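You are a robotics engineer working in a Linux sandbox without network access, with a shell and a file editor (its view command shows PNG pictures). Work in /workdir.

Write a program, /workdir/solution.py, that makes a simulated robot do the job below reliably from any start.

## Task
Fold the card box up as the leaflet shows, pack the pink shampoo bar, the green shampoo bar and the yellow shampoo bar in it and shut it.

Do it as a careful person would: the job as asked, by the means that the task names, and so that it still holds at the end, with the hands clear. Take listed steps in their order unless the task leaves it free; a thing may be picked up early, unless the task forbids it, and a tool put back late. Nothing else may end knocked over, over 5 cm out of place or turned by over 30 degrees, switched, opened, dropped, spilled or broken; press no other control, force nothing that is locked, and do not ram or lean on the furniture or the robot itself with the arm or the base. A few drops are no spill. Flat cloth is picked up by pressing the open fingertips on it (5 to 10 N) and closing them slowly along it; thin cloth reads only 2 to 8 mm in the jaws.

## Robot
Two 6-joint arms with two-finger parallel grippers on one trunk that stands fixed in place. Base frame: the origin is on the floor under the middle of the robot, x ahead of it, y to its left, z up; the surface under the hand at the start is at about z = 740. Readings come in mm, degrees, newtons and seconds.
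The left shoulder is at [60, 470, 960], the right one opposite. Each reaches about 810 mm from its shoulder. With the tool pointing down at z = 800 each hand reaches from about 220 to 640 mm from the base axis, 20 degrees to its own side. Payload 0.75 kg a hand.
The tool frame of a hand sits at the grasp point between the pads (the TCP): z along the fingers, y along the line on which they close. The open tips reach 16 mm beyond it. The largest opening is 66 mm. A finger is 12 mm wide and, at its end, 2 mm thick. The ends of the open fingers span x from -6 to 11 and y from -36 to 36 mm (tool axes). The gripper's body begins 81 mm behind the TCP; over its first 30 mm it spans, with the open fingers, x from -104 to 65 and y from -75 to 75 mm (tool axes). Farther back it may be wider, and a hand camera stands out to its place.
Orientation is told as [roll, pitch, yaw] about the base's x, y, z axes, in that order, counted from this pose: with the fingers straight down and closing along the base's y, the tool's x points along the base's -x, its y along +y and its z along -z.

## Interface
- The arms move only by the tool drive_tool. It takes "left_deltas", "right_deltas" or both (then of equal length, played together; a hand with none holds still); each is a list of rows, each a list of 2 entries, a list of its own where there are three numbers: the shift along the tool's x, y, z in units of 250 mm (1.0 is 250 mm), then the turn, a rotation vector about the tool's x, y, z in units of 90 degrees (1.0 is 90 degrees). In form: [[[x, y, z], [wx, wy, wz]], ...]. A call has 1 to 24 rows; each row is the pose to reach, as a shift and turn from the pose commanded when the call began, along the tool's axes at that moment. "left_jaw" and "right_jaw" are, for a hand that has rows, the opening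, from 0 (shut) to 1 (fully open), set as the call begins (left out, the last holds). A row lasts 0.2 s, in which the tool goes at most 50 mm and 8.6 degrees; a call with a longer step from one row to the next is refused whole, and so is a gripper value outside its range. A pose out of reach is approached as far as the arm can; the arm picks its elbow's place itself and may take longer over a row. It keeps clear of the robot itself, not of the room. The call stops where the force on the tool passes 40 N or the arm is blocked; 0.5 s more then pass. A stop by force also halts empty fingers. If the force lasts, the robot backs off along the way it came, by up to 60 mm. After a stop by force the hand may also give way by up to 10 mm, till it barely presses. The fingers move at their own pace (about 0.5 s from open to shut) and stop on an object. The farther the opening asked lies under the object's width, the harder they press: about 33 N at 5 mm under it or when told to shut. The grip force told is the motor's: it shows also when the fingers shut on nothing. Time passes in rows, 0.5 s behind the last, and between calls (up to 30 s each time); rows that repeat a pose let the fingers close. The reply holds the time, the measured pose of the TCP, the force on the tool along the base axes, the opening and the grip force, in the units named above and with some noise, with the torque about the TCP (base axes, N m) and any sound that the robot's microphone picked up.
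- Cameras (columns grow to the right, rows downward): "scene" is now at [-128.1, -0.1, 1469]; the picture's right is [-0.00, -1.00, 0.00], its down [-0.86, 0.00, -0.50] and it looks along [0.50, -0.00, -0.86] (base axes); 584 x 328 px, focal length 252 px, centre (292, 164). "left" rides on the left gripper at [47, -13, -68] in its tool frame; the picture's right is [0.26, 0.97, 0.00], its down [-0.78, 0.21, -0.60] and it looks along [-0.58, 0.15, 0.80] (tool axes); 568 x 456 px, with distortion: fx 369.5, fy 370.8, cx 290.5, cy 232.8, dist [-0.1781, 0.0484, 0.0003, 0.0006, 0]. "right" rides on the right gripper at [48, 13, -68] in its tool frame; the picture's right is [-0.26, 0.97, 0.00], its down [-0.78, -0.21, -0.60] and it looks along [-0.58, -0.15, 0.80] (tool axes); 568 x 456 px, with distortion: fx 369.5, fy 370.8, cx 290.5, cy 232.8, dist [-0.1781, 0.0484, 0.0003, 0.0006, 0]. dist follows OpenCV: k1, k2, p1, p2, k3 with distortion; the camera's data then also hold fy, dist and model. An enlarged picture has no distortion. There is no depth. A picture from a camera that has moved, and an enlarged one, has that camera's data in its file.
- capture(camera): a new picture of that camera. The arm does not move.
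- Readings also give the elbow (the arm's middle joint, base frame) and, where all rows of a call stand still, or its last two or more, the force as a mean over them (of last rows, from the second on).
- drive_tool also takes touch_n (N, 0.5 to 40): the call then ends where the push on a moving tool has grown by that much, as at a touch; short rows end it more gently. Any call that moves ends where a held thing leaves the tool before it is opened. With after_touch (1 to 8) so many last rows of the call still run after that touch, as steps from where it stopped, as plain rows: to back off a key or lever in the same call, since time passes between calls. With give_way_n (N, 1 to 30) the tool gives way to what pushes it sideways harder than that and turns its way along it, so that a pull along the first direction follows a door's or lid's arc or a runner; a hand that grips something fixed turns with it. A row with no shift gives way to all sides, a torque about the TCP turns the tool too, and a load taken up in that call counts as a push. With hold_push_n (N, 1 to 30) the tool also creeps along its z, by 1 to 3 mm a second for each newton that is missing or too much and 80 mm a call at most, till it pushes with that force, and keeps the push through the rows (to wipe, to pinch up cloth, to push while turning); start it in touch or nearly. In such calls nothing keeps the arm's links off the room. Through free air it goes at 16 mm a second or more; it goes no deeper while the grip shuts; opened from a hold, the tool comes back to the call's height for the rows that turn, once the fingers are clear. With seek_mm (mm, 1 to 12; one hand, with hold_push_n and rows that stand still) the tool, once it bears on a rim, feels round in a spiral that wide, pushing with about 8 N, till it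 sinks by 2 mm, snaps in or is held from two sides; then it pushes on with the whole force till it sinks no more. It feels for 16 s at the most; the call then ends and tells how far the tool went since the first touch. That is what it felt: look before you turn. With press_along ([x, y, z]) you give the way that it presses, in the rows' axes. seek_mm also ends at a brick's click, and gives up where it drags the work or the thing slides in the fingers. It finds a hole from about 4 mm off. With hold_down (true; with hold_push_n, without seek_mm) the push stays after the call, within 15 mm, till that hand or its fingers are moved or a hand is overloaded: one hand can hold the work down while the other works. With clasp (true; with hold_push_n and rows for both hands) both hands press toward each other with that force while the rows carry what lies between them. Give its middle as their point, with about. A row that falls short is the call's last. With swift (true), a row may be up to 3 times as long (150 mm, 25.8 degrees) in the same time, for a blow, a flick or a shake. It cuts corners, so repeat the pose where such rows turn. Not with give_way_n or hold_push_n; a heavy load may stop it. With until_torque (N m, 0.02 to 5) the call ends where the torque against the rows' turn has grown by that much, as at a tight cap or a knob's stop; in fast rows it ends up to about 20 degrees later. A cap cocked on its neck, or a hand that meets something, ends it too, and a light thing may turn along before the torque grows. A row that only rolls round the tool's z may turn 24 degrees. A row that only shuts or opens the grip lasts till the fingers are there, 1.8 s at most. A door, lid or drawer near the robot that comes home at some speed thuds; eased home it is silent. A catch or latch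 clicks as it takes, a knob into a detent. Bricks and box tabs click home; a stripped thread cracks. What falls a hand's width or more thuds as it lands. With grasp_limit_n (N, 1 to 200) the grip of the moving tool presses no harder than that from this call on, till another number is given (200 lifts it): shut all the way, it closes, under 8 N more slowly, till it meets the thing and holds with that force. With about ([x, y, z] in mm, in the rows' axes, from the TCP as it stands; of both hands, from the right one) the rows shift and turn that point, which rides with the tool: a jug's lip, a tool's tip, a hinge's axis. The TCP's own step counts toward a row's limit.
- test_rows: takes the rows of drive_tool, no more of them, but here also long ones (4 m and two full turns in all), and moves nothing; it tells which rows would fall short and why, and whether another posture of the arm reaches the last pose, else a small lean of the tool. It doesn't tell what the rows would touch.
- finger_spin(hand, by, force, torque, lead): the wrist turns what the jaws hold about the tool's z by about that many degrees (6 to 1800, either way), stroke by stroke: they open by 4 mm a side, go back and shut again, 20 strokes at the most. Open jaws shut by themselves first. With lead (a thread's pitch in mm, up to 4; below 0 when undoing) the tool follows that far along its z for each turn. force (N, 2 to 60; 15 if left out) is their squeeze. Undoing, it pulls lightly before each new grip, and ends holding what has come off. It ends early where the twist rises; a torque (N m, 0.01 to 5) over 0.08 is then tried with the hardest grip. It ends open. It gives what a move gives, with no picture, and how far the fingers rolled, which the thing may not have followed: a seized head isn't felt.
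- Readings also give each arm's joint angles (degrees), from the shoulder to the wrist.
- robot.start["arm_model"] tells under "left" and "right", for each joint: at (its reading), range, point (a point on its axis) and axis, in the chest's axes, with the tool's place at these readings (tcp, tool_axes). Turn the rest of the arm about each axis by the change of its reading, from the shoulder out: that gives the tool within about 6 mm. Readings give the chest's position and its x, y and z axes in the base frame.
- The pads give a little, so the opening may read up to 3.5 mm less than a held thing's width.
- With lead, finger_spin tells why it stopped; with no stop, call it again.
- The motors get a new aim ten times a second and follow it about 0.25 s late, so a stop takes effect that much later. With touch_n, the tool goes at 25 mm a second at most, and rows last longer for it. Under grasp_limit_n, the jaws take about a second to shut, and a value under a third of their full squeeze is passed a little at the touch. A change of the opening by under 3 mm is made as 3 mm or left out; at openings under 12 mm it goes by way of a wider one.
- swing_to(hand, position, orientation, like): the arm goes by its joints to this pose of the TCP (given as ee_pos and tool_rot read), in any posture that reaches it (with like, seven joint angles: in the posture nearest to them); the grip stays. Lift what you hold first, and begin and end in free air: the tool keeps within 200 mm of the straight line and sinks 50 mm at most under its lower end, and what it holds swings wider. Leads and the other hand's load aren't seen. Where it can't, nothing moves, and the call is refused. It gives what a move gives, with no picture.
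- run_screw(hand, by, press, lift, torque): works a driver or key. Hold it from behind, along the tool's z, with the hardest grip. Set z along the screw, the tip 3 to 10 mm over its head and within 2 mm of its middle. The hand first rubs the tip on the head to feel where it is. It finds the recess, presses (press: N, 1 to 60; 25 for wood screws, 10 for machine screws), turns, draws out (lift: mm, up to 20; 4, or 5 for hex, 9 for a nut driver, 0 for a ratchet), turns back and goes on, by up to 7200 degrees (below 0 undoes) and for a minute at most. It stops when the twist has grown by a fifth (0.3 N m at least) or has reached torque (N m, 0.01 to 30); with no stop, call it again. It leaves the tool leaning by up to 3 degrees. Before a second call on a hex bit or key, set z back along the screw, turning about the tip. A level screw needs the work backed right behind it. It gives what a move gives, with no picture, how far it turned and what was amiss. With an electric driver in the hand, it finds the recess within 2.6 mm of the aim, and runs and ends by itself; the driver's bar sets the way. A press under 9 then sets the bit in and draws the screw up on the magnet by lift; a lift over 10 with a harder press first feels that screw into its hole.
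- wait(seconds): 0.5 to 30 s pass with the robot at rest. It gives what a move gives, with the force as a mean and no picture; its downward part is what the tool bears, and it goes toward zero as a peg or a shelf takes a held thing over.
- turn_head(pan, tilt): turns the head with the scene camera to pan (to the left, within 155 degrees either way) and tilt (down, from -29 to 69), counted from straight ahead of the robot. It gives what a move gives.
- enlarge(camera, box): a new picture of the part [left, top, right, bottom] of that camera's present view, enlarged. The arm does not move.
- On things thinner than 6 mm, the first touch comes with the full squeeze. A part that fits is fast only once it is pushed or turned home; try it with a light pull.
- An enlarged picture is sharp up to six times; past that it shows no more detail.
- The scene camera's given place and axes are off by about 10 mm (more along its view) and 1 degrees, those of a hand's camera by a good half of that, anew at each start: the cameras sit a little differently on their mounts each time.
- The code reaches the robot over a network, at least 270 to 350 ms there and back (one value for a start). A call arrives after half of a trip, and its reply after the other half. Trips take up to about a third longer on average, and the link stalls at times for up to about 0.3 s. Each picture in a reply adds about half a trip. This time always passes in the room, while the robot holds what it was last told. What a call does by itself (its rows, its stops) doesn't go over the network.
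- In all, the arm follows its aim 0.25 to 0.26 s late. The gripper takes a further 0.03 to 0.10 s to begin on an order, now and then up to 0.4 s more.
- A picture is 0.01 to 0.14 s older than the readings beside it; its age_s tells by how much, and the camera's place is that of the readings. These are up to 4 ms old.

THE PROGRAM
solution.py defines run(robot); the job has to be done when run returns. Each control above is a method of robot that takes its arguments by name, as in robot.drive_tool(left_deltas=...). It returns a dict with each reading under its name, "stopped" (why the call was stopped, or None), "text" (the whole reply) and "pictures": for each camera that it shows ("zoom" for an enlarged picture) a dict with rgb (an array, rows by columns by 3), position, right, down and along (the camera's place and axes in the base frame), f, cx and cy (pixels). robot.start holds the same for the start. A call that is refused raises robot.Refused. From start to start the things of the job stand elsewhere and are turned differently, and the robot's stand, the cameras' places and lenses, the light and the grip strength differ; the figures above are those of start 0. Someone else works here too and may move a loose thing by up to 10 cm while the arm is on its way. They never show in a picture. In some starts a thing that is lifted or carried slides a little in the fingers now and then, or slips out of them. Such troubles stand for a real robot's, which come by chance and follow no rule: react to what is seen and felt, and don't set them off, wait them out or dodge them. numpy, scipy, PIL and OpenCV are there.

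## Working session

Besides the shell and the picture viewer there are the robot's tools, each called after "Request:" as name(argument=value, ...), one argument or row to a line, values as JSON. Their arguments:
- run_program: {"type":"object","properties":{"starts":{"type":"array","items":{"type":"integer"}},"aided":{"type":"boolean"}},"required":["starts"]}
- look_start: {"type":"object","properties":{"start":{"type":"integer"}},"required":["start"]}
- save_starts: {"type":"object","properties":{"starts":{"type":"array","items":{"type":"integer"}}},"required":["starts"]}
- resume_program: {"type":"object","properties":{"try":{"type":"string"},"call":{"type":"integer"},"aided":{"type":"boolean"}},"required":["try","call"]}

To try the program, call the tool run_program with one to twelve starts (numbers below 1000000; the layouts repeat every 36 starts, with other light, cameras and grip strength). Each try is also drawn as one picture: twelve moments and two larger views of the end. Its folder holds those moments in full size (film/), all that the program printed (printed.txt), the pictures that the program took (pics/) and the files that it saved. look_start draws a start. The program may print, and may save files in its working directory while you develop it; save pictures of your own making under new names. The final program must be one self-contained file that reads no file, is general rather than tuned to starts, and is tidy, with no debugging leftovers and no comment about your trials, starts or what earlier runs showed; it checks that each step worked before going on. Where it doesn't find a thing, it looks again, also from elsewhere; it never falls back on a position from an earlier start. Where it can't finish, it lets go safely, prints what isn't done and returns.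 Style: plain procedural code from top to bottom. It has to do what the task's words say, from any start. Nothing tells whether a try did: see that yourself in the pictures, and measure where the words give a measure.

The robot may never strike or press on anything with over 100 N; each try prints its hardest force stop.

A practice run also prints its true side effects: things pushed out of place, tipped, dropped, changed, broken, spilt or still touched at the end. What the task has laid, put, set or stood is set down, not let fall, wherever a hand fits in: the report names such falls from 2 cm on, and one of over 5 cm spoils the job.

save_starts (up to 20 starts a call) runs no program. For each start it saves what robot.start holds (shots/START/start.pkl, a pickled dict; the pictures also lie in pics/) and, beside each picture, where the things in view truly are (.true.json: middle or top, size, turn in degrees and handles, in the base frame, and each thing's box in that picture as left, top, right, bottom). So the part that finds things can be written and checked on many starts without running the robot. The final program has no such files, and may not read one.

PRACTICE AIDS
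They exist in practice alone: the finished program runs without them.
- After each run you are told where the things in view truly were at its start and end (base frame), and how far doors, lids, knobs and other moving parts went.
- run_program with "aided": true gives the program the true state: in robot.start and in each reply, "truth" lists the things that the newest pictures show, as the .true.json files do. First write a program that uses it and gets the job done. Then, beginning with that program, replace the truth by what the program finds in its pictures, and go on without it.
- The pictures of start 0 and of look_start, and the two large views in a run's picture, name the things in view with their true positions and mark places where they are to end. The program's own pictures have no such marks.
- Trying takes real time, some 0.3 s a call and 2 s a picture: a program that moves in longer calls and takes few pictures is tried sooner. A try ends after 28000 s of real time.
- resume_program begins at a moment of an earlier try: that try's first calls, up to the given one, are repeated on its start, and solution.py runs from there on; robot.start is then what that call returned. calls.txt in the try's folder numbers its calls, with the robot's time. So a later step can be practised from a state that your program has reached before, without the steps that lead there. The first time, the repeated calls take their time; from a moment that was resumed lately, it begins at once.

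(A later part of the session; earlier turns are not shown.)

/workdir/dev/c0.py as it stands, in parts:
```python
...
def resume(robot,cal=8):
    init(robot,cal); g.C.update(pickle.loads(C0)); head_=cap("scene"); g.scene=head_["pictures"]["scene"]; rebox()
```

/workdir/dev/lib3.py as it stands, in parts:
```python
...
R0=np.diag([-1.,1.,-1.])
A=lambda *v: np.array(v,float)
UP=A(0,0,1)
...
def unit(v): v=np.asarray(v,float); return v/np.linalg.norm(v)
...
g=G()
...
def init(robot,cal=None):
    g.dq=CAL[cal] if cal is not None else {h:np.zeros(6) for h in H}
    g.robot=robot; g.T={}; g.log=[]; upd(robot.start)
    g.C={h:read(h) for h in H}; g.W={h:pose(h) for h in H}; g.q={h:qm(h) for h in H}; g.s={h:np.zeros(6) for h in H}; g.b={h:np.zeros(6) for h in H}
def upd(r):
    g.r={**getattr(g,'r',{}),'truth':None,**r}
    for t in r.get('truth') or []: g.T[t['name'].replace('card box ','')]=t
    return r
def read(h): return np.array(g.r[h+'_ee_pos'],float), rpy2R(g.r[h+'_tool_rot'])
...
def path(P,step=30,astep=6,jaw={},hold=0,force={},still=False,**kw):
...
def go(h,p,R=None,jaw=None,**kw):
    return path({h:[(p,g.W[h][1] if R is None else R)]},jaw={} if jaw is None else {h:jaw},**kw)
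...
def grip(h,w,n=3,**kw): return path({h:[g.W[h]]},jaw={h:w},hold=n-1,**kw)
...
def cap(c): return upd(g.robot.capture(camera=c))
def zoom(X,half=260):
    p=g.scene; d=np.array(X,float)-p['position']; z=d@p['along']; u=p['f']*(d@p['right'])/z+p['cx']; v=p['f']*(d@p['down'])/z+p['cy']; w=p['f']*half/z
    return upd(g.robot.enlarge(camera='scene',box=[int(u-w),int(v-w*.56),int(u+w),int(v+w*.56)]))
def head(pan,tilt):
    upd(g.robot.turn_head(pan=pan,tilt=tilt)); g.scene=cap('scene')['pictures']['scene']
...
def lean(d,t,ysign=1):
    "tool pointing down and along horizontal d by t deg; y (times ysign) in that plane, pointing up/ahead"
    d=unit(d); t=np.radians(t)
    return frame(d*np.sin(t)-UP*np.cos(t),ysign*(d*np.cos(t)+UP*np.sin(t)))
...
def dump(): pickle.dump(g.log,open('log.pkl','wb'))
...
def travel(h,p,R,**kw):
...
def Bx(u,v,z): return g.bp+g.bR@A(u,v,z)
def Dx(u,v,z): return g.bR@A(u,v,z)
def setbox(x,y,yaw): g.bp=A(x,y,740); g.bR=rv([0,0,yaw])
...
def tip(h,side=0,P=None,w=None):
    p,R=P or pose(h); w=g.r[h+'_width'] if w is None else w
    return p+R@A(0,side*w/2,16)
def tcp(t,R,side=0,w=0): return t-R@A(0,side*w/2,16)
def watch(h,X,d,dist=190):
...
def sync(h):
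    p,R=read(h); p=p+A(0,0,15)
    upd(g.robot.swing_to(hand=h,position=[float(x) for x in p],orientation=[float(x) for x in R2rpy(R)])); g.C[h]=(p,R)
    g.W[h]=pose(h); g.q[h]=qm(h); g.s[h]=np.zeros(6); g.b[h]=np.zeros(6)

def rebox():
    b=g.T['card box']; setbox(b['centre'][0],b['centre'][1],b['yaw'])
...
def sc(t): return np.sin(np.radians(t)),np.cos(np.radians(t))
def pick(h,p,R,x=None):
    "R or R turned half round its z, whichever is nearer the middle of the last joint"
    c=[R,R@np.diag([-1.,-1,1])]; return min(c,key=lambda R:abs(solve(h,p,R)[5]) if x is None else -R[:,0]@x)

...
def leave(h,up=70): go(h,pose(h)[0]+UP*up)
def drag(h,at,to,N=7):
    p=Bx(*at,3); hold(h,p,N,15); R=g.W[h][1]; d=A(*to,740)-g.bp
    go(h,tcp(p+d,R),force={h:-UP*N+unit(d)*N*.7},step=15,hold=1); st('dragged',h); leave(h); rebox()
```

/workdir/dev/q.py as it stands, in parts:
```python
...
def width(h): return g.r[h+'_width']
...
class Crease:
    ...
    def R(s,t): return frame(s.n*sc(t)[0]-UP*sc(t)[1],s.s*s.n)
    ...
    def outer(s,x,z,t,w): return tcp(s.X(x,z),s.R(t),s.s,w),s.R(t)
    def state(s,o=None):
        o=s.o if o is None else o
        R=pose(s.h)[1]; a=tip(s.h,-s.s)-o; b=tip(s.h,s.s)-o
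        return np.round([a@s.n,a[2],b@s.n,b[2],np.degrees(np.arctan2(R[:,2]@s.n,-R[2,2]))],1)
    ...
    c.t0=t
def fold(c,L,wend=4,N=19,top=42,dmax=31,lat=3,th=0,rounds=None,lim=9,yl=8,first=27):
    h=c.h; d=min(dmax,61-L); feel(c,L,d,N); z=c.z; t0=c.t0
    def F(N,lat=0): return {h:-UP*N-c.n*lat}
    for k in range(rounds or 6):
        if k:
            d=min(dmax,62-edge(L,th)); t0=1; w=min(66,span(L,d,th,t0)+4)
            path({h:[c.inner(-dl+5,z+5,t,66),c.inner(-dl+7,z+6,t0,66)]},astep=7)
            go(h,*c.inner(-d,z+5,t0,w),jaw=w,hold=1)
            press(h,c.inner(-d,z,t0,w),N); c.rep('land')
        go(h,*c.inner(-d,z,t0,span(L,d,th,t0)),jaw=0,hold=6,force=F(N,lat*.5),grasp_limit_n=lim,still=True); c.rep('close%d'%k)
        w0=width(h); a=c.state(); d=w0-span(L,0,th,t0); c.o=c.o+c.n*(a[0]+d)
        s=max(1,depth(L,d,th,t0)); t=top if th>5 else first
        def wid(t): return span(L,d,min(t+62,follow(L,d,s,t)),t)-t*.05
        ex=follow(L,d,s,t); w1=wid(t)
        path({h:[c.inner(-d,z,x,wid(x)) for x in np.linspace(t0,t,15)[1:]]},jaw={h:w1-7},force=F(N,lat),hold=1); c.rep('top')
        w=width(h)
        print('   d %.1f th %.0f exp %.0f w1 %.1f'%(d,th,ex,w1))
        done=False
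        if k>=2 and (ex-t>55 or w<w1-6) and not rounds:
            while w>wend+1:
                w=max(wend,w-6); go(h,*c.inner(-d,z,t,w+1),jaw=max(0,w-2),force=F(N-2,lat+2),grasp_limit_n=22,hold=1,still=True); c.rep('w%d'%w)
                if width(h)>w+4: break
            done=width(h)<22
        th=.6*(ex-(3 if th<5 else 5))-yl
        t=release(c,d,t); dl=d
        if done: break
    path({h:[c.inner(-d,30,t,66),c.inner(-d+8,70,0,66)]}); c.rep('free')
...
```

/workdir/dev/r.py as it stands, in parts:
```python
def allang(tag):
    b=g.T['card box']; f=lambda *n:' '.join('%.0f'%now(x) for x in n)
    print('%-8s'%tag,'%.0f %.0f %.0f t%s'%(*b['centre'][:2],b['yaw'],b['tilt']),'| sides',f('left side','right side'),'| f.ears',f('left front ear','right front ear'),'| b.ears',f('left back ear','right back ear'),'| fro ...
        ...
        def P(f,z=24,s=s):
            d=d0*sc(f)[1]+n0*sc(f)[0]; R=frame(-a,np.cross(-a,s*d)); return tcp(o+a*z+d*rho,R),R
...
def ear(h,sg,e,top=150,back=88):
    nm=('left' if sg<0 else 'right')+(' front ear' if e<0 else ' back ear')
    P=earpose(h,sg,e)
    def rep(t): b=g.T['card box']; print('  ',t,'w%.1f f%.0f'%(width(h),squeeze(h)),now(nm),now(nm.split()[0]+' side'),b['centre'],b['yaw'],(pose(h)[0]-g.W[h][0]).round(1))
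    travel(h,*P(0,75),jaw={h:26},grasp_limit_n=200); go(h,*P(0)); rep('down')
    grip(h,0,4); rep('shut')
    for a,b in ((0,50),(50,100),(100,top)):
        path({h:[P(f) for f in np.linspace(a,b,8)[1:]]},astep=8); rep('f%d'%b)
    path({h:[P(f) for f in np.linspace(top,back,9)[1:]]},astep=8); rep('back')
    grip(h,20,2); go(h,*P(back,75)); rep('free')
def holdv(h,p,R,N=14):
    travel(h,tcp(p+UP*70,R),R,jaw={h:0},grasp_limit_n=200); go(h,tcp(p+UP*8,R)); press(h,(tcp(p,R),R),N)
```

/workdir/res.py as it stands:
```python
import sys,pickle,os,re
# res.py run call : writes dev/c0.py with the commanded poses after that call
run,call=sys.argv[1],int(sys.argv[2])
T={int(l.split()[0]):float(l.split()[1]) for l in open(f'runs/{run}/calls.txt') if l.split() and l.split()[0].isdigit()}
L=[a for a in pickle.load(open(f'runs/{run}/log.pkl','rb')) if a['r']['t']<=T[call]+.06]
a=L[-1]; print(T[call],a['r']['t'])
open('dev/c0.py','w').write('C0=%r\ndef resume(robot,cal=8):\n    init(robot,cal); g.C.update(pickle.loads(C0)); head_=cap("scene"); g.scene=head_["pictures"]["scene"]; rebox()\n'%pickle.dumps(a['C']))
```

Request:
resume_program(
  try="040_start8",
  call=78,
  aided=true,
)

```text
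start 8: the program ran to its end; ended at 327 s after 86 calls; force stops 0; side effects: none; picture: runs/049_start8/film.png
truly, at the start (base frame, mm): card box middle [400.0, 9.0, 741.0], turned 172.0 degrees; shampoo bar middle [300.0, 353.0, 759.0], turned -102.0 degrees; card box inside top [400.0, 7.0, 743.0], turned 172.0 degrees; shampoo bar middle [386.0, 325.0, 759.0], turned -116.0 degrees; shampoo bar middle [471.0, 297.0, 759.0], turned -105.0 degrees; card box right side middle [282.0, 26.0, 741.0], turned to 0.0 degrees (shut 90.0, open 0.0); card box right back ear middle [269.0, -66.0, 741.0], turned to 0.0 degrees (shut 90.0, open 0.0); card box right front ear middle [297.0, 122.0, 741.0], turned to -0.0 degrees (shut 90.0, open 0.0); drying board middle [386.0, 325.0, 744.0], turned -108.0 degrees; card box back wall middle [387.0, -84.0, 741.0], turned to -0.0 degrees (shut 90.0, open 0.0); card box front wall middle [414.0, 102.0, 741.0], turned to -0.0 degrees (shut 90.0, open 0.0); card box right lid wing middle [265.0, -159.0, 741.0], turned to 0.0 degrees (shut 90.0, open 0.0); card box wall top middle [418.0, 128.0, 741.0], turned to -0.0 degrees (shut 90.0, open 0.0); card box inner wall middle [422.0, 153.0, 741.0], turned to 0.0 degrees (shut 90.0, open 0.0); card box lid middle [374.0, -172.0, 741.0], turned to 0.0 degrees (shut 90.0, open 0.0); card box left side middle [518.0, -8.0, 741.0], turned to 0.0 degrees (shut 90.0, open 0.0)
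truly, at the end (base frame, mm): card box middle [385.0, -194.0, 742.0], turned 170.0 degrees; shampoo bar middle [300.0, 353.0, 759.0], turned -102.0 degrees; card box inside top [385.0, -195.0, 743.0], turned 170.0 degrees; shampoo bar middle [386.0, 325.0, 759.0], turned -116.0 degrees; card box inner wall middle [407.0, -75.0, 770.0], turned to 1.5 degrees (shut 90.0, open 0.0); card box wall top middle [406.0, -78.0, 745.0], turned to 81.0 degrees (shut 90.0, open 0.0); card box front wall middle [402.0, -101.0, 742.0], turned to -0.0 degrees (shut 90.0, open 0.0); card box left front ear middle [470.0, -135.0, 769.0], turned to 79.8 degrees (shut 90.0, open 0.0); card box right front ear middle [327.0, -109.0, 768.0], turned to 80.7 degrees (shut 90.0, open 0.0); card box left side middle [484.0, -212.0, 764.0], turned to 79.3 degrees (shut 90.0, open 0.0); card box right side middle [286.0, -176.0, 764.0], turned to 80.3 degrees (shut 90.0, open 0.0); drying board middle [386.0, 325.0, 744.0], turned -108.0 degrees; card box left back ear middle [447.0, -279.0, 768.0], turned to 80.6 degrees (shut 90.0, open 0.0); card box right back ear middle [297.0, -252.0, 768.0], turned to 79.4 degrees (shut 90.0, open 0.0); card box back wall middle [368.0, -286.0, 741.0], turned to 0.0 degrees (shut 90.0, open 0.0); box leaflet middle [729.0, 24.0, 873.0], turned -105.0 degrees
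truly, parts that move: card box right side turns from 90 (shut) to 0 (open) degrees: 0 at the start, 0 to 85.3 on the way, 80.3 at the end; card box right back ear turns from 90 (shut) to 0 (open) degrees: 0 at the start, -0.9 to 153.2 on the way, 79.4 at the end; card box right front ear turns from 90 (shut) to 0 (open) degrees: -0 at the start, -0.7 to 154.5 on the way, 80.7 at the end; card box back wall turns from 90 (shut) to 0 (open) degrees: -0 at the start, -0.6 to 0.6 on the way, 0 at the end; card box front wall turns from 90 (shut) to 0 (open) degrees: -0 at the start, -2.3 to 0.6 on the way, -0 at the end; card box right lid wing turns from 90 (shut) to 0 (open) degrees: 0 at the start, 0 to 0.1 on the way, 0.1 at the end; card box wall top turns from 90 (shut) to 0 (open) degrees: -0 at the start, -0.2 to 145.5 on the way, 81 at the end; card box inner wall turns from 90 (shut) to 0 (open) degrees: 0 at the start, -3.1 to 14.1 on the way, 1.5 at the end
.5]
   f155 w1.8 f33 154.5 84.0 [389.0, -187.0, 742.0] 169.0 [-1.  -1.5 -0.6]
   back w1.8 f33 88.5 84.4 [389.0, -187.0, 742.0] 169.0 [-0.  -0.9 -0.8]
   free w19.8 f0 80.7 80.9 [389.0, -187.0, 742.0] 169.0 [ 1.6 -0.2 -0.2]
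ear      389 -187 169 t0 | sides 80 81 | f.ears 80 81 | b.ears 81 80 | front 0 -0 0 | lid -0 nan nan nan 0
inner  w65.2 f0 [-15.9   4.1  49.3   6.4   2. ] F21 387 -184 170  [0.1, 0.5, -0.0]
outer  w65.2 f0 [-14.8   6.4  50.2   1.6  -4.3] F23 387 -184 170  [0.1, 0.5, 0.0]
both   w65.4 f0 [-15.7   4.1  49.7   2.   -1.8] F16 387 -184 170  [0.1, 0.5, -0.0]
close0 w61.8 f8 [-15.8   3.8  46.    1.7  -1.9] F19 387 -184 170  [0.1, 0.6, -0.0]
top    w54.1 f7 [-16.9   4.5  24.6  39.2  39.9] F14 387 -185 170  [14.1, 39.1, -0.1]
   d 16.7 th 0 exp 57 w1 53.3
open   w65.0 f0 [-18.    3.8  31.9  45.5  39.8] F8 387 -186 170  [-1.2, 14.2, -0.0]
land   w65.7 f0 [-19.5   4.2  46.2   5.2   0.9] F22 387 -186 170  [-1.2, 14.2, -0.1]
close1 w63.1 f9 [-19.6   4.   43.5   4.7   0.7] F22 387 -186 170  [-1.1, 14.2, -0.1]
top    w53.1 f6 [-20.5   4.2  19.   39.7  41.9] F17 387 -186 170  [12.7, 54.4, -0.1]
   d 20.4 th 16 exp 75 w1 49.4
open   w65.0 f0 [-21.7   4.   26.7  47.4  41.9] F8 386 -187 170  [-0.1, 24.2, -0.0]
land   w65.5 f0 [-21.1   4.   44.4   5.1   1. ] F20 387 -187 170  [-0.1, 24.2, -0.1]
close2 w59.7 f6 [-21.2   3.8  38.5   4.2   0.4] F23 387 -187 170  [-0.1, 24.2, -0.1]
top    w46.0 f8 [-19.8   4.5  14.3  35.4  42.3] F18 387 -187 170  [11.7, 69.3, -0.2]
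   d 20.2 th 26 exp 87 w1 42.9
open   w65.0 f0 [-21.7   3.7  26.7  47.   41.8] F9 386 -189 169  [1.2, 34.1, -0.1]
land   w65.7 f0 [-24.6   4.   41.1   4.9   0.8] F20 386 -189 169  [1.2, 34.1, -0.1]
close3 w57.6 f6 [-24.7   4.   32.9   4.3   0.3] F24 386 -189 169  [1.2, 35.7, -0.1]
top    w27.8 f0 [-22.7   3.6  -1.9  22.1  41.5] F24 386 -189 169  [10.1, 103.8, 0.0]
   d 21.2 th 33 exp 98 w1 36.5
w21    w17.4 f0 [-22.    3.8  -8.9  15.3  41.4] F20 386 -189 169  [9.2, 116.2, -0.0]
w15    w13.0 f1 [-21.1   3.8 -11.4  12.4  41.7] F20 386 -189 169  [6.7, 127.1, -0.1]
w9     w8.2 f7 [-20.3   4.2 -14.2   9.7  41.9] F20 386 -189 169  [2.9, 144.5, -0.2]
w5     w4.6 f10 [-17.4   6.7 -14.    9.8  42.4] F20 386 -189 169  [-3.1, 145.5, -0.2]
open   w65.0 f0 [-22.6   3.6  25.7  47.1  42. ] F10 385 -192 170  [1.5, 81.0, -0.1]
free   w65.8 f0 [-13.3  71.   52.5  71.4   0.3] F2 385 -194 170  [1.5, 81.0, -0.0]
hook     385 -194 170 t0 | sides 79 80 | f.ears 80 81 | b.ears 81 79 | front -0 81 2 | lid 0 nan nan nan nan
```

```bash
cd /workdir
tail -3 runs/049_start8/calls.txt; python3 res.py 049_start8 164
cat >> dev/r.py <<'E'
def roll(h,u=15):
    c=Crease(h,(u,-71.5),(0,-1),['front wall','wall top','inner wall','left front ear','left side'],x=Dx(-1,0,0))
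    def arc(th,r=33): s,k=sc(th); return c.outer(r*k+1.5*s,1.5+r*s-1.5*k,-35,66)
    travel(h,*c.outer(54,80,-35,66),jaw={h:66},grasp_limit_n=200); go(h,*c.outer(54,9,-35,66)); c.rep('down')
    go(h,*c.outer(36,9,-35,66)); c.rep('in')
    path({h:[arc(x) for x in range(26,61,8)]}); c.rep('58')
    path({h:[arc(x) for x in range(66,95,7)]},hold=1); c.rep('94')
    for w,z,t in ((48,35,-24),(44,35,-5),(36,29,0),(28,22,2),(20,17,4),(14,15,6)):
        go(h,*c.outer(0.5,z,t,w),jaw=w,hold=1,astep=4); c.rep('w%d'%w)
    go(h,*c.outer(0.5,15,6,9),jaw=0,hold=3); c.rep('shut'); print(g.r['text'][-400:])
    go(h,*c.outer(6,15,6,22),jaw=22,hold=1); c.rep('open'); print(g.r['text'][-200:])
    go(h,*c.outer(15,15,6,50),jaw=50,hold=1); c.rep('open')
    go(h,*c.outer(15,80,-10,50)); c.rep('free')
E
cat > dev/e20.py <<'E'
def run(robot):
    resume(robot); h='right'
    try:
        fold(Crease(h,(0,-71.5),(0,-1),['front wall','wall top','inner wall']),46.6,rounds=1,first=42); allang('front')
        travel('left',[330,250,950],R0)
        rebox(); R=lean(Dx(0,-1,0),25); R=pick(h,Bx(0,25,20),R); print(g.bR.T@R[:,0])
        p=Bx(-15,25,3); holdv(h,p,R,7); d=A(365,-105,740)-g.bp
        go(h,tcp(p+d,R),force={h:-UP*7+unit(d)*5},step=15,hold=1); go(h,tcp(p+d,R),force={h:-UP*16},still=True,hold=1); allang('held')
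        rebox(); roll('left'); allang('rolled')
        travel('left',[330,200,950],R0); leave(h,90); allang('free'); zoom(Bx(0,0,0),180)
    finally: dump()
E
cat dev/lib3.py dev/q.py dev/r.py dev/c0.py dev/e20.py > solution.py
```

```text
162 323.8 s drive_tool
163 326.4 s drive_tool
164 326.8 s capture
326.8 326.4
```

Request:
resume_program(
  try="049_start8",
  call=164,
  aided=true,
)

```text
start 8: the program crashed; ended at 382 s after 26 calls; force stops 0; side effects: bar box is still touched; bar box front is still touched; bar box inner is still touched; picture: runs/050_start8/film.png
truly, at the start (base frame, mm): card box middle [400.0, 9.0, 741.0], turned 172.0 degrees; shampoo bar middle [300.0, 353.0, 759.0], turned -102.0 degrees; card box inside top [400.0, 7.0, 743.0], turned 172.0 degrees; shampoo bar middle [386.0, 325.0, 759.0], turned -116.0 degrees; shampoo bar middle [471.0, 297.0, 759.0], turned -105.0 degrees; card box right side middle [282.0, 26.0, 741.0], turned to 0.0 degrees (shut 90.0, open 0.0); card box right back ear middle [269.0, -66.0, 741.0], turned to 0.0 degrees (shut 90.0, open 0.0); card box right front ear middle [297.0, 122.0, 741.0], turned to -0.0 degrees (shut 90.0, open 0.0); drying board middle [386.0, 325.0, 744.0], turned -108.0 degrees; card box back wall middle [387.0, -84.0, 741.0], turned to -0.0 degrees (shut 90.0, open 0.0); card box front wall middle [414.0, 102.0, 741.0], turned to -0.0 degrees (shut 90.0, open 0.0); card box right lid wing middle [265.0, -159.0, 741.0], turned to 0.0 degrees (shut 90.0, open 0.0); card box wall top middle [418.0, 128.0, 741.0], turned to -0.0 degrees (shut 90.0, open 0.0); card box inner wall middle [422.0, 153.0, 741.0], turned to 0.0 degrees (shut 90.0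, open 0.0); card box lid middle [374.0, -172.0, 741.0], turned to 0.0 degrees (shut 90.0, open 0.0); card box left side middle [518.0, -8.0, 741.0], turned to 0.0 degrees (shut 90.0, open 0.0)
truly, at the end (base frame, mm): card box middle [379.0, -121.0, 746.0], turned 174.0 degrees; shampoo bar middle [300.0, 353.0, 759.0], turned -102.0 degrees; card box inside top [378.0, -123.0, 748.0], turned 174.0 degrees; card box inner wall middle [385.0, -67.0, 795.0], turned to 9.9 degrees (shut 90.0, open 0.0); card box wall top middle [388.0, -42.0, 795.0], turned to 96.8 degrees (shut 90.0, open 0.0); card box front wall middle [387.0, -44.0, 773.0], turned to 70.7 degrees (shut 90.0, open 0.0); card box right front ear middle [319.0, -47.0, 773.0], turned to 89.0 degrees (shut 90.0, open 0.0); card box back wall middle [368.0, -215.0, 741.0], turned to 4.0 degrees (shut 90.0, open 0.0); card box left back ear middle [441.0, -203.0, 764.0], turned to 80.2 degrees (shut 90.0, open 0.0); card box left front ear middle [454.0, -63.0, 773.0], turned to 90.1 degrees (shut 90.0, open 0.0); card box left side middle [474.0, -134.0, 769.0], turned to 90.1 degrees (shut 90.0, open 0.0); card box right back ear middle [299.0, -187.0, 764.0], turned to 79.1 degrees (shut 90.0, open 0.0); card box right side middle [283.0, -112.0, 769.0], turned to 90.1 degrees (shut 90.0, open 0.0); card box lid middle [358.0, -303.0, 742.0], turned to -0.2 degrees (shut 90.0, open 0.0); card box left lid wing middle [466.0, -318.0, 742.0], turned to 0.1 degrees (shut 90.0, open 0.0); card box right lid wing middle [249.0, -294.0, 742.0], turned to 0.0 degrees (shut 90.0, open 0.0)
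truly, parts that move: card box right side turns from 90 (shut) to 0 (open) degrees: 0 at the start, 0 to 90.1 on the way, 90.1 at the end; card box right back ear turns from 90 (shut) to 0 (open) degrees: 0 at the start, -0.9 to 153.2 on the way, 79.1 at the end; card box right front ear turns from 90 (shut) to 0 (open) degrees: -0 at the start, -0.7 to 154.5 on the way, 89 at the end; card box back wall turns from 90 (shut) to 0 (open) degrees: -0 at the start, -0.6 to 4 on the way, 4 at the end; card box front wall turns from 90 (shut) to 0 (open) degrees: -0 at the start, -2.3 to 73.6 on the way, 70.7 at the end; card box right lid wing turns from 90 (shut) to 0 (open) degrees: 0 at the start, 0 to 0.1 on the way, 0 at the end; card box wall top turns from 90 (shut) to 0 (open) degrees: -0 at the start, -0.2 to 145.5 on the way, 96.8 at the end; card box inner wall turns from 90 (shut) to 0 (open) degrees: 0 at the start, -3.1 to 14.1 on the way, 9.9 at the end
inner  w65.5 f0 [-13.9   3.7  51.6   5.8   1.9] F21 384 -197 170  [0.0, 75.8, 1.1]
outer  w65.2 f0 [-12.9   5.9  52.1   1.2  -4.1] F24 384 -197 170  [0.0, 75.8, 1.1]
both   w65.7 f0 [-13.6   3.6  52.    1.8  -1.6] F16 384 -197 170  [0.0, 75.8, 1.1]
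close0 w56.7 f7 [-13.8   3.5  42.9   1.6  -1.9] F20 384 -197 170  [-0.0, 88.7, 1.5]
top    w49.0 f5 [-8.6  3.7 27.9 36.4 41.9] F27 384 -197 170  [51.3, 89.5, 1.5]
   d 10.0 th 0 exp 53 w1 50.3
open   w64.2 f0 [-8.8  3.7 38.7 46.9 42.3] F13 384 -197 170  [23.4, 86.0, 1.5]
free   w65.5 f0 [-2.2 70.6 63.3 70.8  0.1] F1 384 -198 170  [23.1, 81.5, 1.5]
front    384 -198 170 t0 | sides 79 80 | f.ears nan 81 | b.ears 81 79 | front 23 82 2 | lid -0 0 nan 0 nan
[1. 0. 0.]
held     371 -118 175 t0 | sides 79 80 | f.ears nan 80 | b.ears 80 79 | front 20 81 1 | lid 0 -0 nan 0 0
down   w66.0 f0 [  0.8  44.5  55.1   6.9 -34.7] F2 371 -118 175  [20.0, 81.1, 1.3, nan, 79.2]
in     w66.0 f0 [-17.7  45.   36.5   7.4 -34.8] F2 371 -118 175  [20.7, 81.1, 1.3, nan, 79.2]
58     w66.0 f0 [-29.6  58.7  24.9  21.5 -34.3] F-5 371 -118 175  [44.5, 81.1, 1.3, nan, 79.2]
94     w66.0 f0 [-45.3  66.3   9.5  29.4 -33.9] F3 371 -118 175  [73.6, 75.6, 1.1, nan, 77.7]
w48    w49.9 f14 [-34.1  47.6  12.   28.5 -22.5] F2 371 -118 175  [68.1, 95.6, 4.5, nan, 85.6]
w44    w49.4 f31 [-41.6  47.7   7.5  41.9  -6.7] F4 379 -121 174 4 [70.7, 96.8, 9.8, nan, 90.1]
Traceback (most recent call last):
  File "solution.py", line 335, in run
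    rebox(); roll('left'); allang('rolled')
             ~~~~^^^^^^^^
  File "solution.py", line 319, in roll
    go(h,*c.outer(0.5,z,t,w),jaw=w,hold=1,astep=4); c.rep('w%d'%w)
    ~~^^^^^^^^^^^^^^^^^^^^^^^^^^^^^^^^^^^^^^^^^^^^
  File "solution.py", line 102, in go
    return path({h:[(p,g.W[h][1] if R is None else R)]},jaw={} if jaw is None else {h:jaw},**kw)
  File "solution.py", line 77, in path
    q2=solve(h,x[0]+DP[h],x[1]); assert margin(q2)>0,('reach',h,x[0],q2)
                                        ^^^^^^^^^^^^
AssertionError: ('reach', 'left', array([360.7, -64.2, 788.9]), None)
```

```bash
cd /workdir && cat runs/050_start8/calls.txt | tail -22; python3 -c "
from PIL import Image
im=Image.open('runs/050_start8/film.png'); print(im.size); im.crop((0,600,1280,1000)).save('m.png')"
```

```text
169 334.1 s drive_tool
170 335.6 s drive_tool
171 337.9 s drive_tool
172 341.7 s drive_tool
173 343.2 s drive_tool
174 344.4 s drive_tool
175 345.4 s drive_tool
176 348.2 s drive_tool
177 352.9 s drive_tool
178 354.8 s drive_tool
179 356.4 s drive_tool
180 358.6 s drive_tool
181 361.0 s drive_tool
182 362.3 s drive_tool
183 368.0 s drive_tool
184 370.8 s drive_tool
185 372.2 s drive_tool
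186 373.2 s drive_tool
187 375.1 s drive_tool
188 377.2 s drive_tool
189 379.4 s drive_tool
190 381.4 s drive_tool
(1280, 1000)
```

View /workdir/m.png

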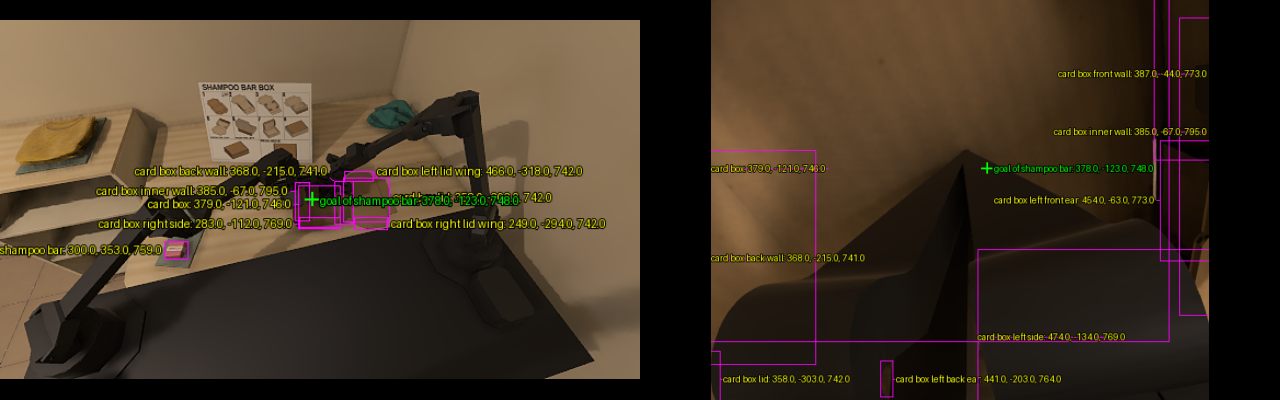

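```bash
cd /workdir && python3 res.py 050_start8 176 && python3 - <<'E'
s=open('dev/r.py').read()
s=s[:s.index("def roll(")]+'''def roll(h,u=25):
    c=Crease(h,(u,-71.5),(0,-1),['front wall','wall top','inner wall','left front ear','left side'],x=Dx(-1,0,0))
    def arc(th,r=35): s,k=sc(th); return c.outer(r*k+1.5*s,1.5+r*s-1.5*k,-35,66)+((UP*k-c.n*s)*6,)
    travel(h,*c.outer(54,80,-35,66),jaw={h:66},grasp_limit_n=200); go(h,*c.outer(54,10,-35,66)); c.rep('down')
    go(h,*c.outer(38,10,-35,66)); c.rep('in')
    path({h:[arc(x) for x in range(26,93,8)]},hold=1); c.rep('90')
    f=6
    for k in range(3):
        e=c.state()[2]-1.5
        if e<1: break
        f=min(14,f+max(1.5,e*.8)); go(h,*c.outer(1.5,37,-35,66),force={h:-c.n*f},still=True,hold=1); c.rep('f%.0f'%f)
    for w,z,t,fz in ((48,36,-24,0),(44,35,-5,4),(36,29,0,6),(28,22,2,6),(20,17,4,6),(14,15,6,6)):
        go(h,*c.outer(1,z,t,w),jaw=w,hold=1,astep=4,force={h:-c.n*(f if w>46 else 2)-UP*fz}); c.rep('w%d'%w)
    go(h,*c.outer(0.5,15,6,9),jaw=0,hold=3,force={h:-UP*5}); c.rep('shut'); print(g.r['text'][-400:])
    go(h,*c.outer(6,15,6,22),jaw=22,hold=1); c.rep('open'); print(g.r['text'][-200:])
    go(h,*c.outer(15,15,6,50),jaw=50,hold=1); c.rep('open')
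    go(h,*c.outer(15,80,-10,50)); c.rep('free')
def slide(h,p,R,to,N=7):
    holdv(h,p,R,N)
    for k in range(2):
        rebox(); d=A(*to,740)-g.bp; p=tip(h)*A(1,1,0)+UP*743+d*1.1
        go(h,tcp(p,R),force={h:-UP*N+unit(d)*N*.7},step=15,hold=1); allang('slid')
    p=tip(h)*A(1,1,0)+UP*743; go(h,tcp(p,R),force={h:-UP*16},still=True,hold=1); rebox()
'''
open('dev/r.py','w').write(s)
E
cat > dev/e20.py <<'E'
def run(robot):
    resume(robot); h='right'
    try:
        travel('left',[330,250,950],R0)
        rebox(); R=lean(Dx(0,-1,0),25); R=pick(h,Bx(0,25,20),R); print(g.bR.T@R[:,0])
        slide(h,Bx(-15,25,3),R,(350,-95)); allang('held')
        roll('left'); allang('rolled')
        travel('left',[330,200,950],R0); leave(h,90); allang('free'); zoom(Bx(0,0,0),180)
    finally: dump()
E
cat dev/lib3.py dev/q.py dev/r.py dev/c0.py dev/e20.py > solution.py
```

```text
348.2 348.2
```

Request:
resume_program(
  try="050_start8",
  call=176,
  aided=true,
)

```text
start 8: the program crashed; ended at 373 s after 10 calls; force stops 0; side effects: bar box is still touched; picture: runs/051_start8/film.png
truly, at the start (base frame, mm): card box middle [400.0, 9.0, 741.0], turned 172.0 degrees; shampoo bar middle [300.0, 353.0, 759.0], turned -102.0 degrees; card box inside top [400.0, 7.0, 743.0], turned 172.0 degrees; shampoo bar middle [386.0, 325.0, 759.0], turned -116.0 degrees; shampoo bar middle [471.0, 297.0, 759.0], turned -105.0 degrees; card box right side middle [282.0, 26.0, 741.0], turned to 0.0 degrees (shut 90.0, open 0.0); card box right back ear middle [269.0, -66.0, 741.0], turned to 0.0 degrees (shut 90.0, open 0.0); card box right front ear middle [297.0, 122.0, 741.0], turned to -0.0 degrees (shut 90.0, open 0.0); drying board middle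 [386.0, 325.0, 744.0], turned -108.0 degrees; card box back wall middle [387.0, -84.0, 741.0], turned to -0.0 degrees (shut 90.0, open 0.0); card box front wall middle [414.0, 102.0, 741.0], turned to -0.0 degrees (shut 90.0, open 0.0); card box right lid wing middle [265.0, -159.0, 741.0], turned to 0.0 degrees (shut 90.0, open 0.0); card box wall top middle [418.0, 128.0, 741.0], turned to -0.0 degrees (shut 90.0, open 0.0); card box inner wall middle [422.0, 153.0, 741.0], turned to 0.0 degrees (shut 90.0, open 0.0); card box lid middle [374.0, -172.0, 741.0], turned to 0.0 degrees (shut 90.0, open 0.0); card box left side middle [518.0, -8.0, 741.0], turned to 0.0 degrees (shut 90.0, open 0.0)
truly, at the end (base frame, mm): card box middle [348.0, -91.0, 741.0], turned 173.0 degrees; shampoo bar middle [300.0, 353.0, 759.0], turned -102.0 degrees; card box inside top [348.0, -92.0, 743.0], turned 173.0 degrees; shampoo bar middle [386.0, 325.0, 759.0], turned -116.0 degrees; shampoo bar middle [471.0, 297.0, 759.0], turned -105.0 degrees; card box back wall middle [337.0, -184.0, 741.0], turned to 0.1 degrees (shut 90.0, open 0.0); card box inner wall middle [361.0, 17.0, 785.0], turned to 1.4 degrees (shut 90.0, open 0.0); card box left back ear middle [415.0, -172.0, 768.0], turned to 80.2 degrees (shut 90.0, open 0.0); card box left side middle [448.0, -103.0, 764.0], turned to 79.1 degrees (shut 90.0, open 0.0); card box wall top middle [362.0, 22.0, 760.0], turned to 81.1 degrees (shut 90.0, open 0.0); card box right back ear middle [264.0, -154.0, 768.0], turned to 79.1 degrees (shut 90.0, open 0.0); card box right front ear middle [285.0, -9.0, 768.0], turned to 80.0 degrees (shut 90.0, open 0.0); card box front wall middle [360.0, 2.0, 749.0], turned to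 19.8 degrees (shut 90.0, open 0.0); card box left front ear middle [430.0, -26.0, 769.0], turned to 79.0 degrees (shut 90.0, open 0.0); card box right side middle [249.0, -78.0, 764.0], turned to 80.2 degrees (shut 90.0, open 0.0); card box lid middle [326.0, -272.0, 742.0], turned to -0.1 degrees (shut 90.0, open 0.0)
truly, parts that move: card box right side turns from 90 (shut) to 0 (open) degrees: 0 at the start, 0 to 80.3 on the way, 80.2 at the end; card box right back ear turns from 90 (shut) to 0 (open) degrees: 0 at the start, 0 to 79.4 on the way, 79.1 at the end; card box right front ear turns from 90 (shut) to 0 (open) degrees: -0 at the start, -0 to 80.7 on the way, 80 at the end; card box back wall turns from 90 (shut) to 0 (open) degrees: -0 at the start, -0 to 0.1 on the way, 0.1 at the end; card box front wall turns from 90 (shut) to 0 (open) degrees: -0 at the start, -0 to 51.3 on the way, 19.8 at the end; card box right lid wing turns from 90 (shut) to 0 (open) degrees: 0 at the start, 0 to 0 on the way, 0 at the end; card box wall top turns from 90 (shut) to 0 (open) degrees: -0 at the start, -0 to 89.6 on the way, 81.1 at the end; card box inner wall turns from 90 (shut) to 0 (open) degrees: 0 at the start, 0 to 1.6 on the way, 1.4 at the end
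[1. 0. 0.]
slid     347 -88 173 t0 | sides 79 80 | f.ears 79 80 | b.ears 80 79 | front 20 81 2 | lid 0 -0 nan 0 nan
slid     348 -91 173 t0 | sides 79 80 | f.ears 79 80 | b.ears 80 79 | front 20 81 2 | lid 0 -0 nan 0 nan
held     348 -91 173 t0 | sides 79 80 | f.ears 79 80 | b.ears 80 79 | front 20 81 2 | lid 0 -0 nan 0 nan
Traceback (most recent call last):
  File "solution.py", line 343, in run
    roll('left'); allang('rolled')
    ~~~~^^^^^^^^
  File "solution.py", line 314, in roll
    travel(h,*c.outer(54,80,-35,66),jaw={h:66},grasp_limit_n=200); go(h,*c.outer(54,10,-35,66)); c.rep('down')
                                                                   ~~^^^^^^^^^^^^^^^^^^^^^^^^^^
  File "solution.py", line 102, in go
    return path({h:[(p,g.W[h][1] if R is None else R)]},jaw={} if jaw is None else {h:jaw},**kw)
  File "solution.py", line 77, in path
    q2=solve(h,x[0]+DP[h],x[1]); assert margin(q2)>0,('reach',h,x[0],q2)
                                        ^^^^^^^^^^^^
AssertionError: ('reach', 'left', array([336.3,  18.9, 805.4]), array([  49.3,   35.5,   96.7,   50.6,   33.3, -177.5]))
```

```bash
cd /workdir && tail -4 runs/051_start8/calls.txt && sed -i "s/'left front ear','left side'\],x=Dx(-1,0,0))/'left front ear','left side'],x=Dx(1,0,0))/" dev/r.py && python3 res.py 051_start8 185 && cat > dev/e21.py <<'E'
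def run(robot):
    resume(robot); h='right'
    try:
        roll('left'); allang('rolled')
        travel('left',[330,200,950],R0); leave(h,90); allang('free'); zoom(Bx(0,0,0),180)
    finally: dump()
E
cat dev/lib3.py dev/q.py dev/r.py dev/c0.py dev/e21.py > solution.py
```

```text
183 363.1 s drive_tool
184 364.4 s drive_tool
185 370.1 s drive_tool
186 373.1 s drive_tool
370.1 370.1
```

```bash
cd /workdir && python3 res.py 051_start8 184 && cat dev/lib3.py dev/q.py dev/r.py dev/c0.py dev/e21.py > solution.py
```

```text
364.4 364.4
```

Request:
resume_program(
  try="051_start8",
  call=184,
  aided=true,
)

```text
start 8: the program ran to its end; ended at 393 s after 18 calls; force stops 0; side effects: none; picture: runs/052_start8/film.png
truly, at the start (base frame, mm): card box middle [400.0, 9.0, 741.0], turned 172.0 degrees; shampoo bar middle [300.0, 353.0, 759.0], turned -102.0 degrees; card box inside top [400.0, 7.0, 743.0], turned 172.0 degrees; shampoo bar middle [386.0, 325.0, 759.0], turned -116.0 degrees; shampoo bar middle [471.0, 297.0, 759.0], turned -105.0 degrees; card box right side middle [282.0, 26.0, 741.0], turned to 0.0 degrees (shut 90.0, open 0.0); card box right back ear middle [269.0, -66.0, 741.0], turned to 0.0 degrees (shut 90.0, open 0.0); card box right front ear middle [297.0, 122.0, 741.0], turned to -0.0 degrees (shut 90.0, open 0.0); drying board middle [386.0, 325.0, 744.0], turned -108.0 degrees; card box back wall middle [387.0, -84.0, 741.0], turned to -0.0 degrees (shut 90.0, open 0.0); card box front wall middle [414.0, 102.0, 741.0], turned to -0.0 degrees (shut 90.0, open 0.0); card box right lid wing middle [265.0, -159.0, 741.0], turned to 0.0 degrees (shut 90.0, open 0.0); card box wall top middle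 [418.0, 128.0, 741.0], turned to -0.0 degrees (shut 90.0, open 0.0); card box inner wall middle [422.0, 153.0, 741.0], turned to 0.0 degrees (shut 90.0, open 0.0); card box lid middle [374.0, -172.0, 741.0], turned to 0.0 degrees (shut 90.0, open 0.0); card box left side middle [518.0, -8.0, 741.0], turned to 0.0 degrees (shut 90.0, open 0.0)
truly, at the end (base frame, mm): card box middle [347.0, -93.0, 742.0], turned 173.0 degrees; shampoo bar middle [300.0, 353.0, 759.0], turned -102.0 degrees; card box inside top [347.0, -95.0, 743.0], turned 173.0 degrees; shampoo bar middle [386.0, 325.0, 759.0], turned -116.0 degrees; shampoo bar middle [471.0, 297.0, 759.0], turned -105.0 degrees; card box left back ear middle [413.0, -174.0, 768.0], turned to 80.2 degrees (shut 90.0, open 0.0); card box inner wall middle [356.0, -14.0, 798.0], turned to 0.9 degrees (shut 90.0, open 0.0); card box left side middle [447.0, -105.0, 764.0], turned to 79.9 degrees (shut 90.0, open 0.0); card box back wall middle [336.0, -187.0, 742.0], turned to 0.0 degrees (shut 90.0, open 0.0); card box right back ear middle [263.0, -156.0, 768.0], turned to 79.1 degrees (shut 90.0, open 0.0); card box left front ear middle [428.0, -29.0, 769.0], turned to 79.8 degrees (shut 90.0, open 0.0); card box wall top middle [358.0, 3.0, 779.0], turned to 81.8 degrees (shut 90.0, open 0.0); card box front wall middle [357.0, -8.0, 759.0], turned to 51.8 degrees (shut 90.0, open 0.0); card box right side middle [247.0, -81.0, 764.0], turned to 80.8 degrees (shut 90.0, open 0.0); card box right front ear middle [284.0, -12.0, 768.0], turned to 80.7 degrees (shut 90.0, open 0.0); card box lid middle [325.0, -275.0, 742.0], turned to -0.0 degrees (shut 90.0, open 0.0)
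truly, parts that move: card box right side turns from 90 (shut) to 0 (open) degrees: 0 at the start, 0 to 91.7 on the way, 80.8 at the end; card box right back ear turns from 90 (shut) to 0 (open) degrees: 0 at the start, 0 to 79.3 on the way, 79.1 at the end; card box right front ear turns from 90 (shut) to 0 (open) degrees: -0 at the start, -0 to 119.6 on the way, 80.7 at the end; card box back wall turns from 90 (shut) to 0 (open) degrees: -0 at the start, -0 to 0.2 on the way, 0 at the end; card box front wall turns from 90 (shut) to 0 (open) degrees: -0 at the start, -0 to 93.5 on the way, 51.8 at the end; card box right lid wing turns from 90 (shut) to 0 (open) degrees: 0 at the start, 0 to 0.1 on the way, 0.1 at the end; card box wall top turns from 90 (shut) to 0 (open) degrees: -0 at the start, -0 to 100.7 on the way, 81.8 at the end; card box inner wall turns from 90 (shut) to 0 (open) degrees: 0 at the start, -3.4 to 14.3 on the way, 0.9 at the end
down   w65.5 f0 [  1.   45.5  54.9   8.2 -34.7] F2 348 -91 173  [19.8, 81.1, 1.5, 79.0, 79.1]
in     w65.5 f0 [-15.3  46.4  38.4   8.9 -35. ] F3 348 -91 173  [20.0, 81.1, 1.5, 79.0, 79.1]
90     w66.0 f2 [-52.5  75.2   1.7  37.5 -34.9] F1 348 -91 173  [89.9, 66.8, 0.6, 108.2, 78.8]
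w48    w48.1 f1 [-44.9  59.5  -1.   39.8 -24.2] F3 348 -91 173  [93.5, 68.5, 2.2, 116.2, 80.5]
w44    w42.8 f0 [-45.3  54.1  -2.7  50.   -5.5] F19 348 -91 173  [93.4, 65.2, 14.3, 117.7, 82.0]
w36    w35.1 f0 [-43.9  50.9  -8.8  49.6  -2.1] F21 348 -91 173  [92.1, 72.5, 12.9, 117.3, 84.9]
w28    w28.6 f2 [-39.9  47.5 -11.3  47.3  -0.4] F24 348 -91 173  [91.6, 91.2, -3.4, 118.3, 89.4]
w20    w21.1 f5 [-32.7  46.5 -11.6  47.1   1.6] F28 348 -91 173  [91.7, 93.0, -3.3, 117.7, 90.6]
w14    w16.9 f10 [-29.   46.1 -12.1  47.1   3.3] F28 348 -91 173  [91.7, 93.6, -2.4, 118.0, 91.4]
shut   w0.0 f25 [-19.2  46.7 -19.2  46.7   3.3] F22 348 -91 173  [91.2, 94.0, -1.6, 117.4, 91.7]
-3.19, 21.79]
right_wrist_torque: [0.05, 0.16, 0.16]
right_width: 0.0
right_finger_force: 24.3
right_joint angles: [44.4, 33.4, 0.0, 110.1, 40.1, 22.2, 11.3]
right_elbow: [213.0, -319.9, 1178.1]
left joints allow a turn about the tool's z of: [50.0, -120.0]
chest position: [-0.4, 0.3, 959.9]
chest axes: [[1.0, 0.0, 0.0006], [0.0, 1.0, -0.0001], [-0.0006, 0.0001, 1.0]]
head pan, tilt: [-15.0, 54.9]
open   w21.8 f0 [-33.5  46.1 -11.8  47.1   2.8] F18 348 -91 173  [84.1, 97.2, 2.5, 107.9, 91.3]
]
left joints allow a turn about the tool's z of: [50.0, -120.0]
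chest position: [-0.4, 0.2, 959.9]
chest axes: [[1.0, 0.0, 0.0005], [0.0, 1.0, 0.0], [-0.0005, 0.0, 1.0]]
head pan, tilt: [-15.0, 54.9]
open   w49.8 f0 [-50.7  44.4  -1.   47.2   3.2] F22 348 -91 173  [73.0, 100.7, 1.7, 88.6, 90.2]
free   w49.8 f0 [-35.9  88.1  13.1  79.6  -9.9] F-2 348 -91 173  [52.0, 81.9, 0.9, 79.9, 80.0]
rolled   348 -91 173 t0 | sides 80 81 | f.ears 80 81 | b.ears nan 79 | front 52 82 1 | lid 0 -0 nan 0 nan
free     347 -93 173 t0 | sides 80 81 | f.ears 80 81 | b.ears nan 79 | front 52 82 1 | lid 0 -0 nan 0 nan
```

```bash
cd /workdir
python3 - <<'E'
s=open('dev/q.py').read()
s=s.replace("yl=8,first=27):","yl=8,first=27,stay=0):").replace("            done=width(h)<22\n","            done=width(h)<22\n            for _ in range(stay if done else 0): upd(g.robot.wait(seconds=15)); c.rep('stay')\n")
open('dev/q.py','w').write(s)
s=open('dev/r.py').read()
s=s.replace("    travel(h,*P(0,75),jaw={h:26},grasp_limit_n=200); go(h,*P(0)); rep('down')","    f0=g.T[nm]['now']; travel(h,*P(f0,75),jaw={h:30},grasp_limit_n=200); go(h,*P(f0))")
s=s.replace("""    grip(h,0,4); rep('shut')
    for a,b in ((0,50),(50,100),(100,top)):
        path({h:[P(f) for f in np.linspace(a,b,8)[1:]]},astep=8); rep('f%d'%b)
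    path({h:[P(f) for f in np.linspace(top,back,9)[1:]]},astep=8); rep('back')
""","""    grip(h,0,4)
    path({h:[P(f) for f in np.linspace(f0,top,24)[1:]]},astep=8); rep('top')
    path({h:[P(f) for f in np.linspace(top,back,9)[1:]]},astep=8)
""")
a=s.index("    for w,z,t,fz in"); b=s.index("    go(h,*c.outer(6,15,6,22)")
s=s[:a]+'''    fz=0
    for w,z,t in ((46,34,-30),(46,24,-25),(40,21,-15),(32,20,-5),(24,18,0),(16,17,4),(9,16,6)):
        for k in range(3):
            go(h,*c.outer(1,z,t,w),jaw=w if w>9 else 0,hold=1 if w>9 else 3,astep=4,force={h:-c.n*f-UP*fz}); c.rep('w%d %.0f'%(w,fz))
            e=c.state()[3]-z; fz=np.clip(fz+e*.6,0,18)
            if e<3: break
    print([k for k in g.r if 'sound' in k or 'hear' in k],g.r['text'][:200])
'''+s[b:]
open('dev/r.py','w').write(s)
E
cat > dev/e22.py <<'E'
def run(robot):
    init(robot,8); setbox(400.3,9.2,171.6)
    try:
        sync('left'); sync('right')
        travel('left',[330,400,1000],R0)
        head(-15,55)
        drag('right',(0,20),(385,-215))
        watch('left',Bx(0,0,10),Dx(0,-1,.5),450)
        h='right'
        rebox(); fold(Crease(h,(-96.5,0),(-1,0),['left side','left front ear']),45,wend=7,stay=4); allang('far')
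        rebox(); fold(Crease(h,(96.5,0),(1,0),['right side','right front ear']),45,wend=4,stay=1); allang('near')
        cap('left'); allang('near')
    finally: dump()
E
cat dev/lib3.py dev/q.py dev/r.py dev/e22.py > solution.py
```

```text
(no output)
```

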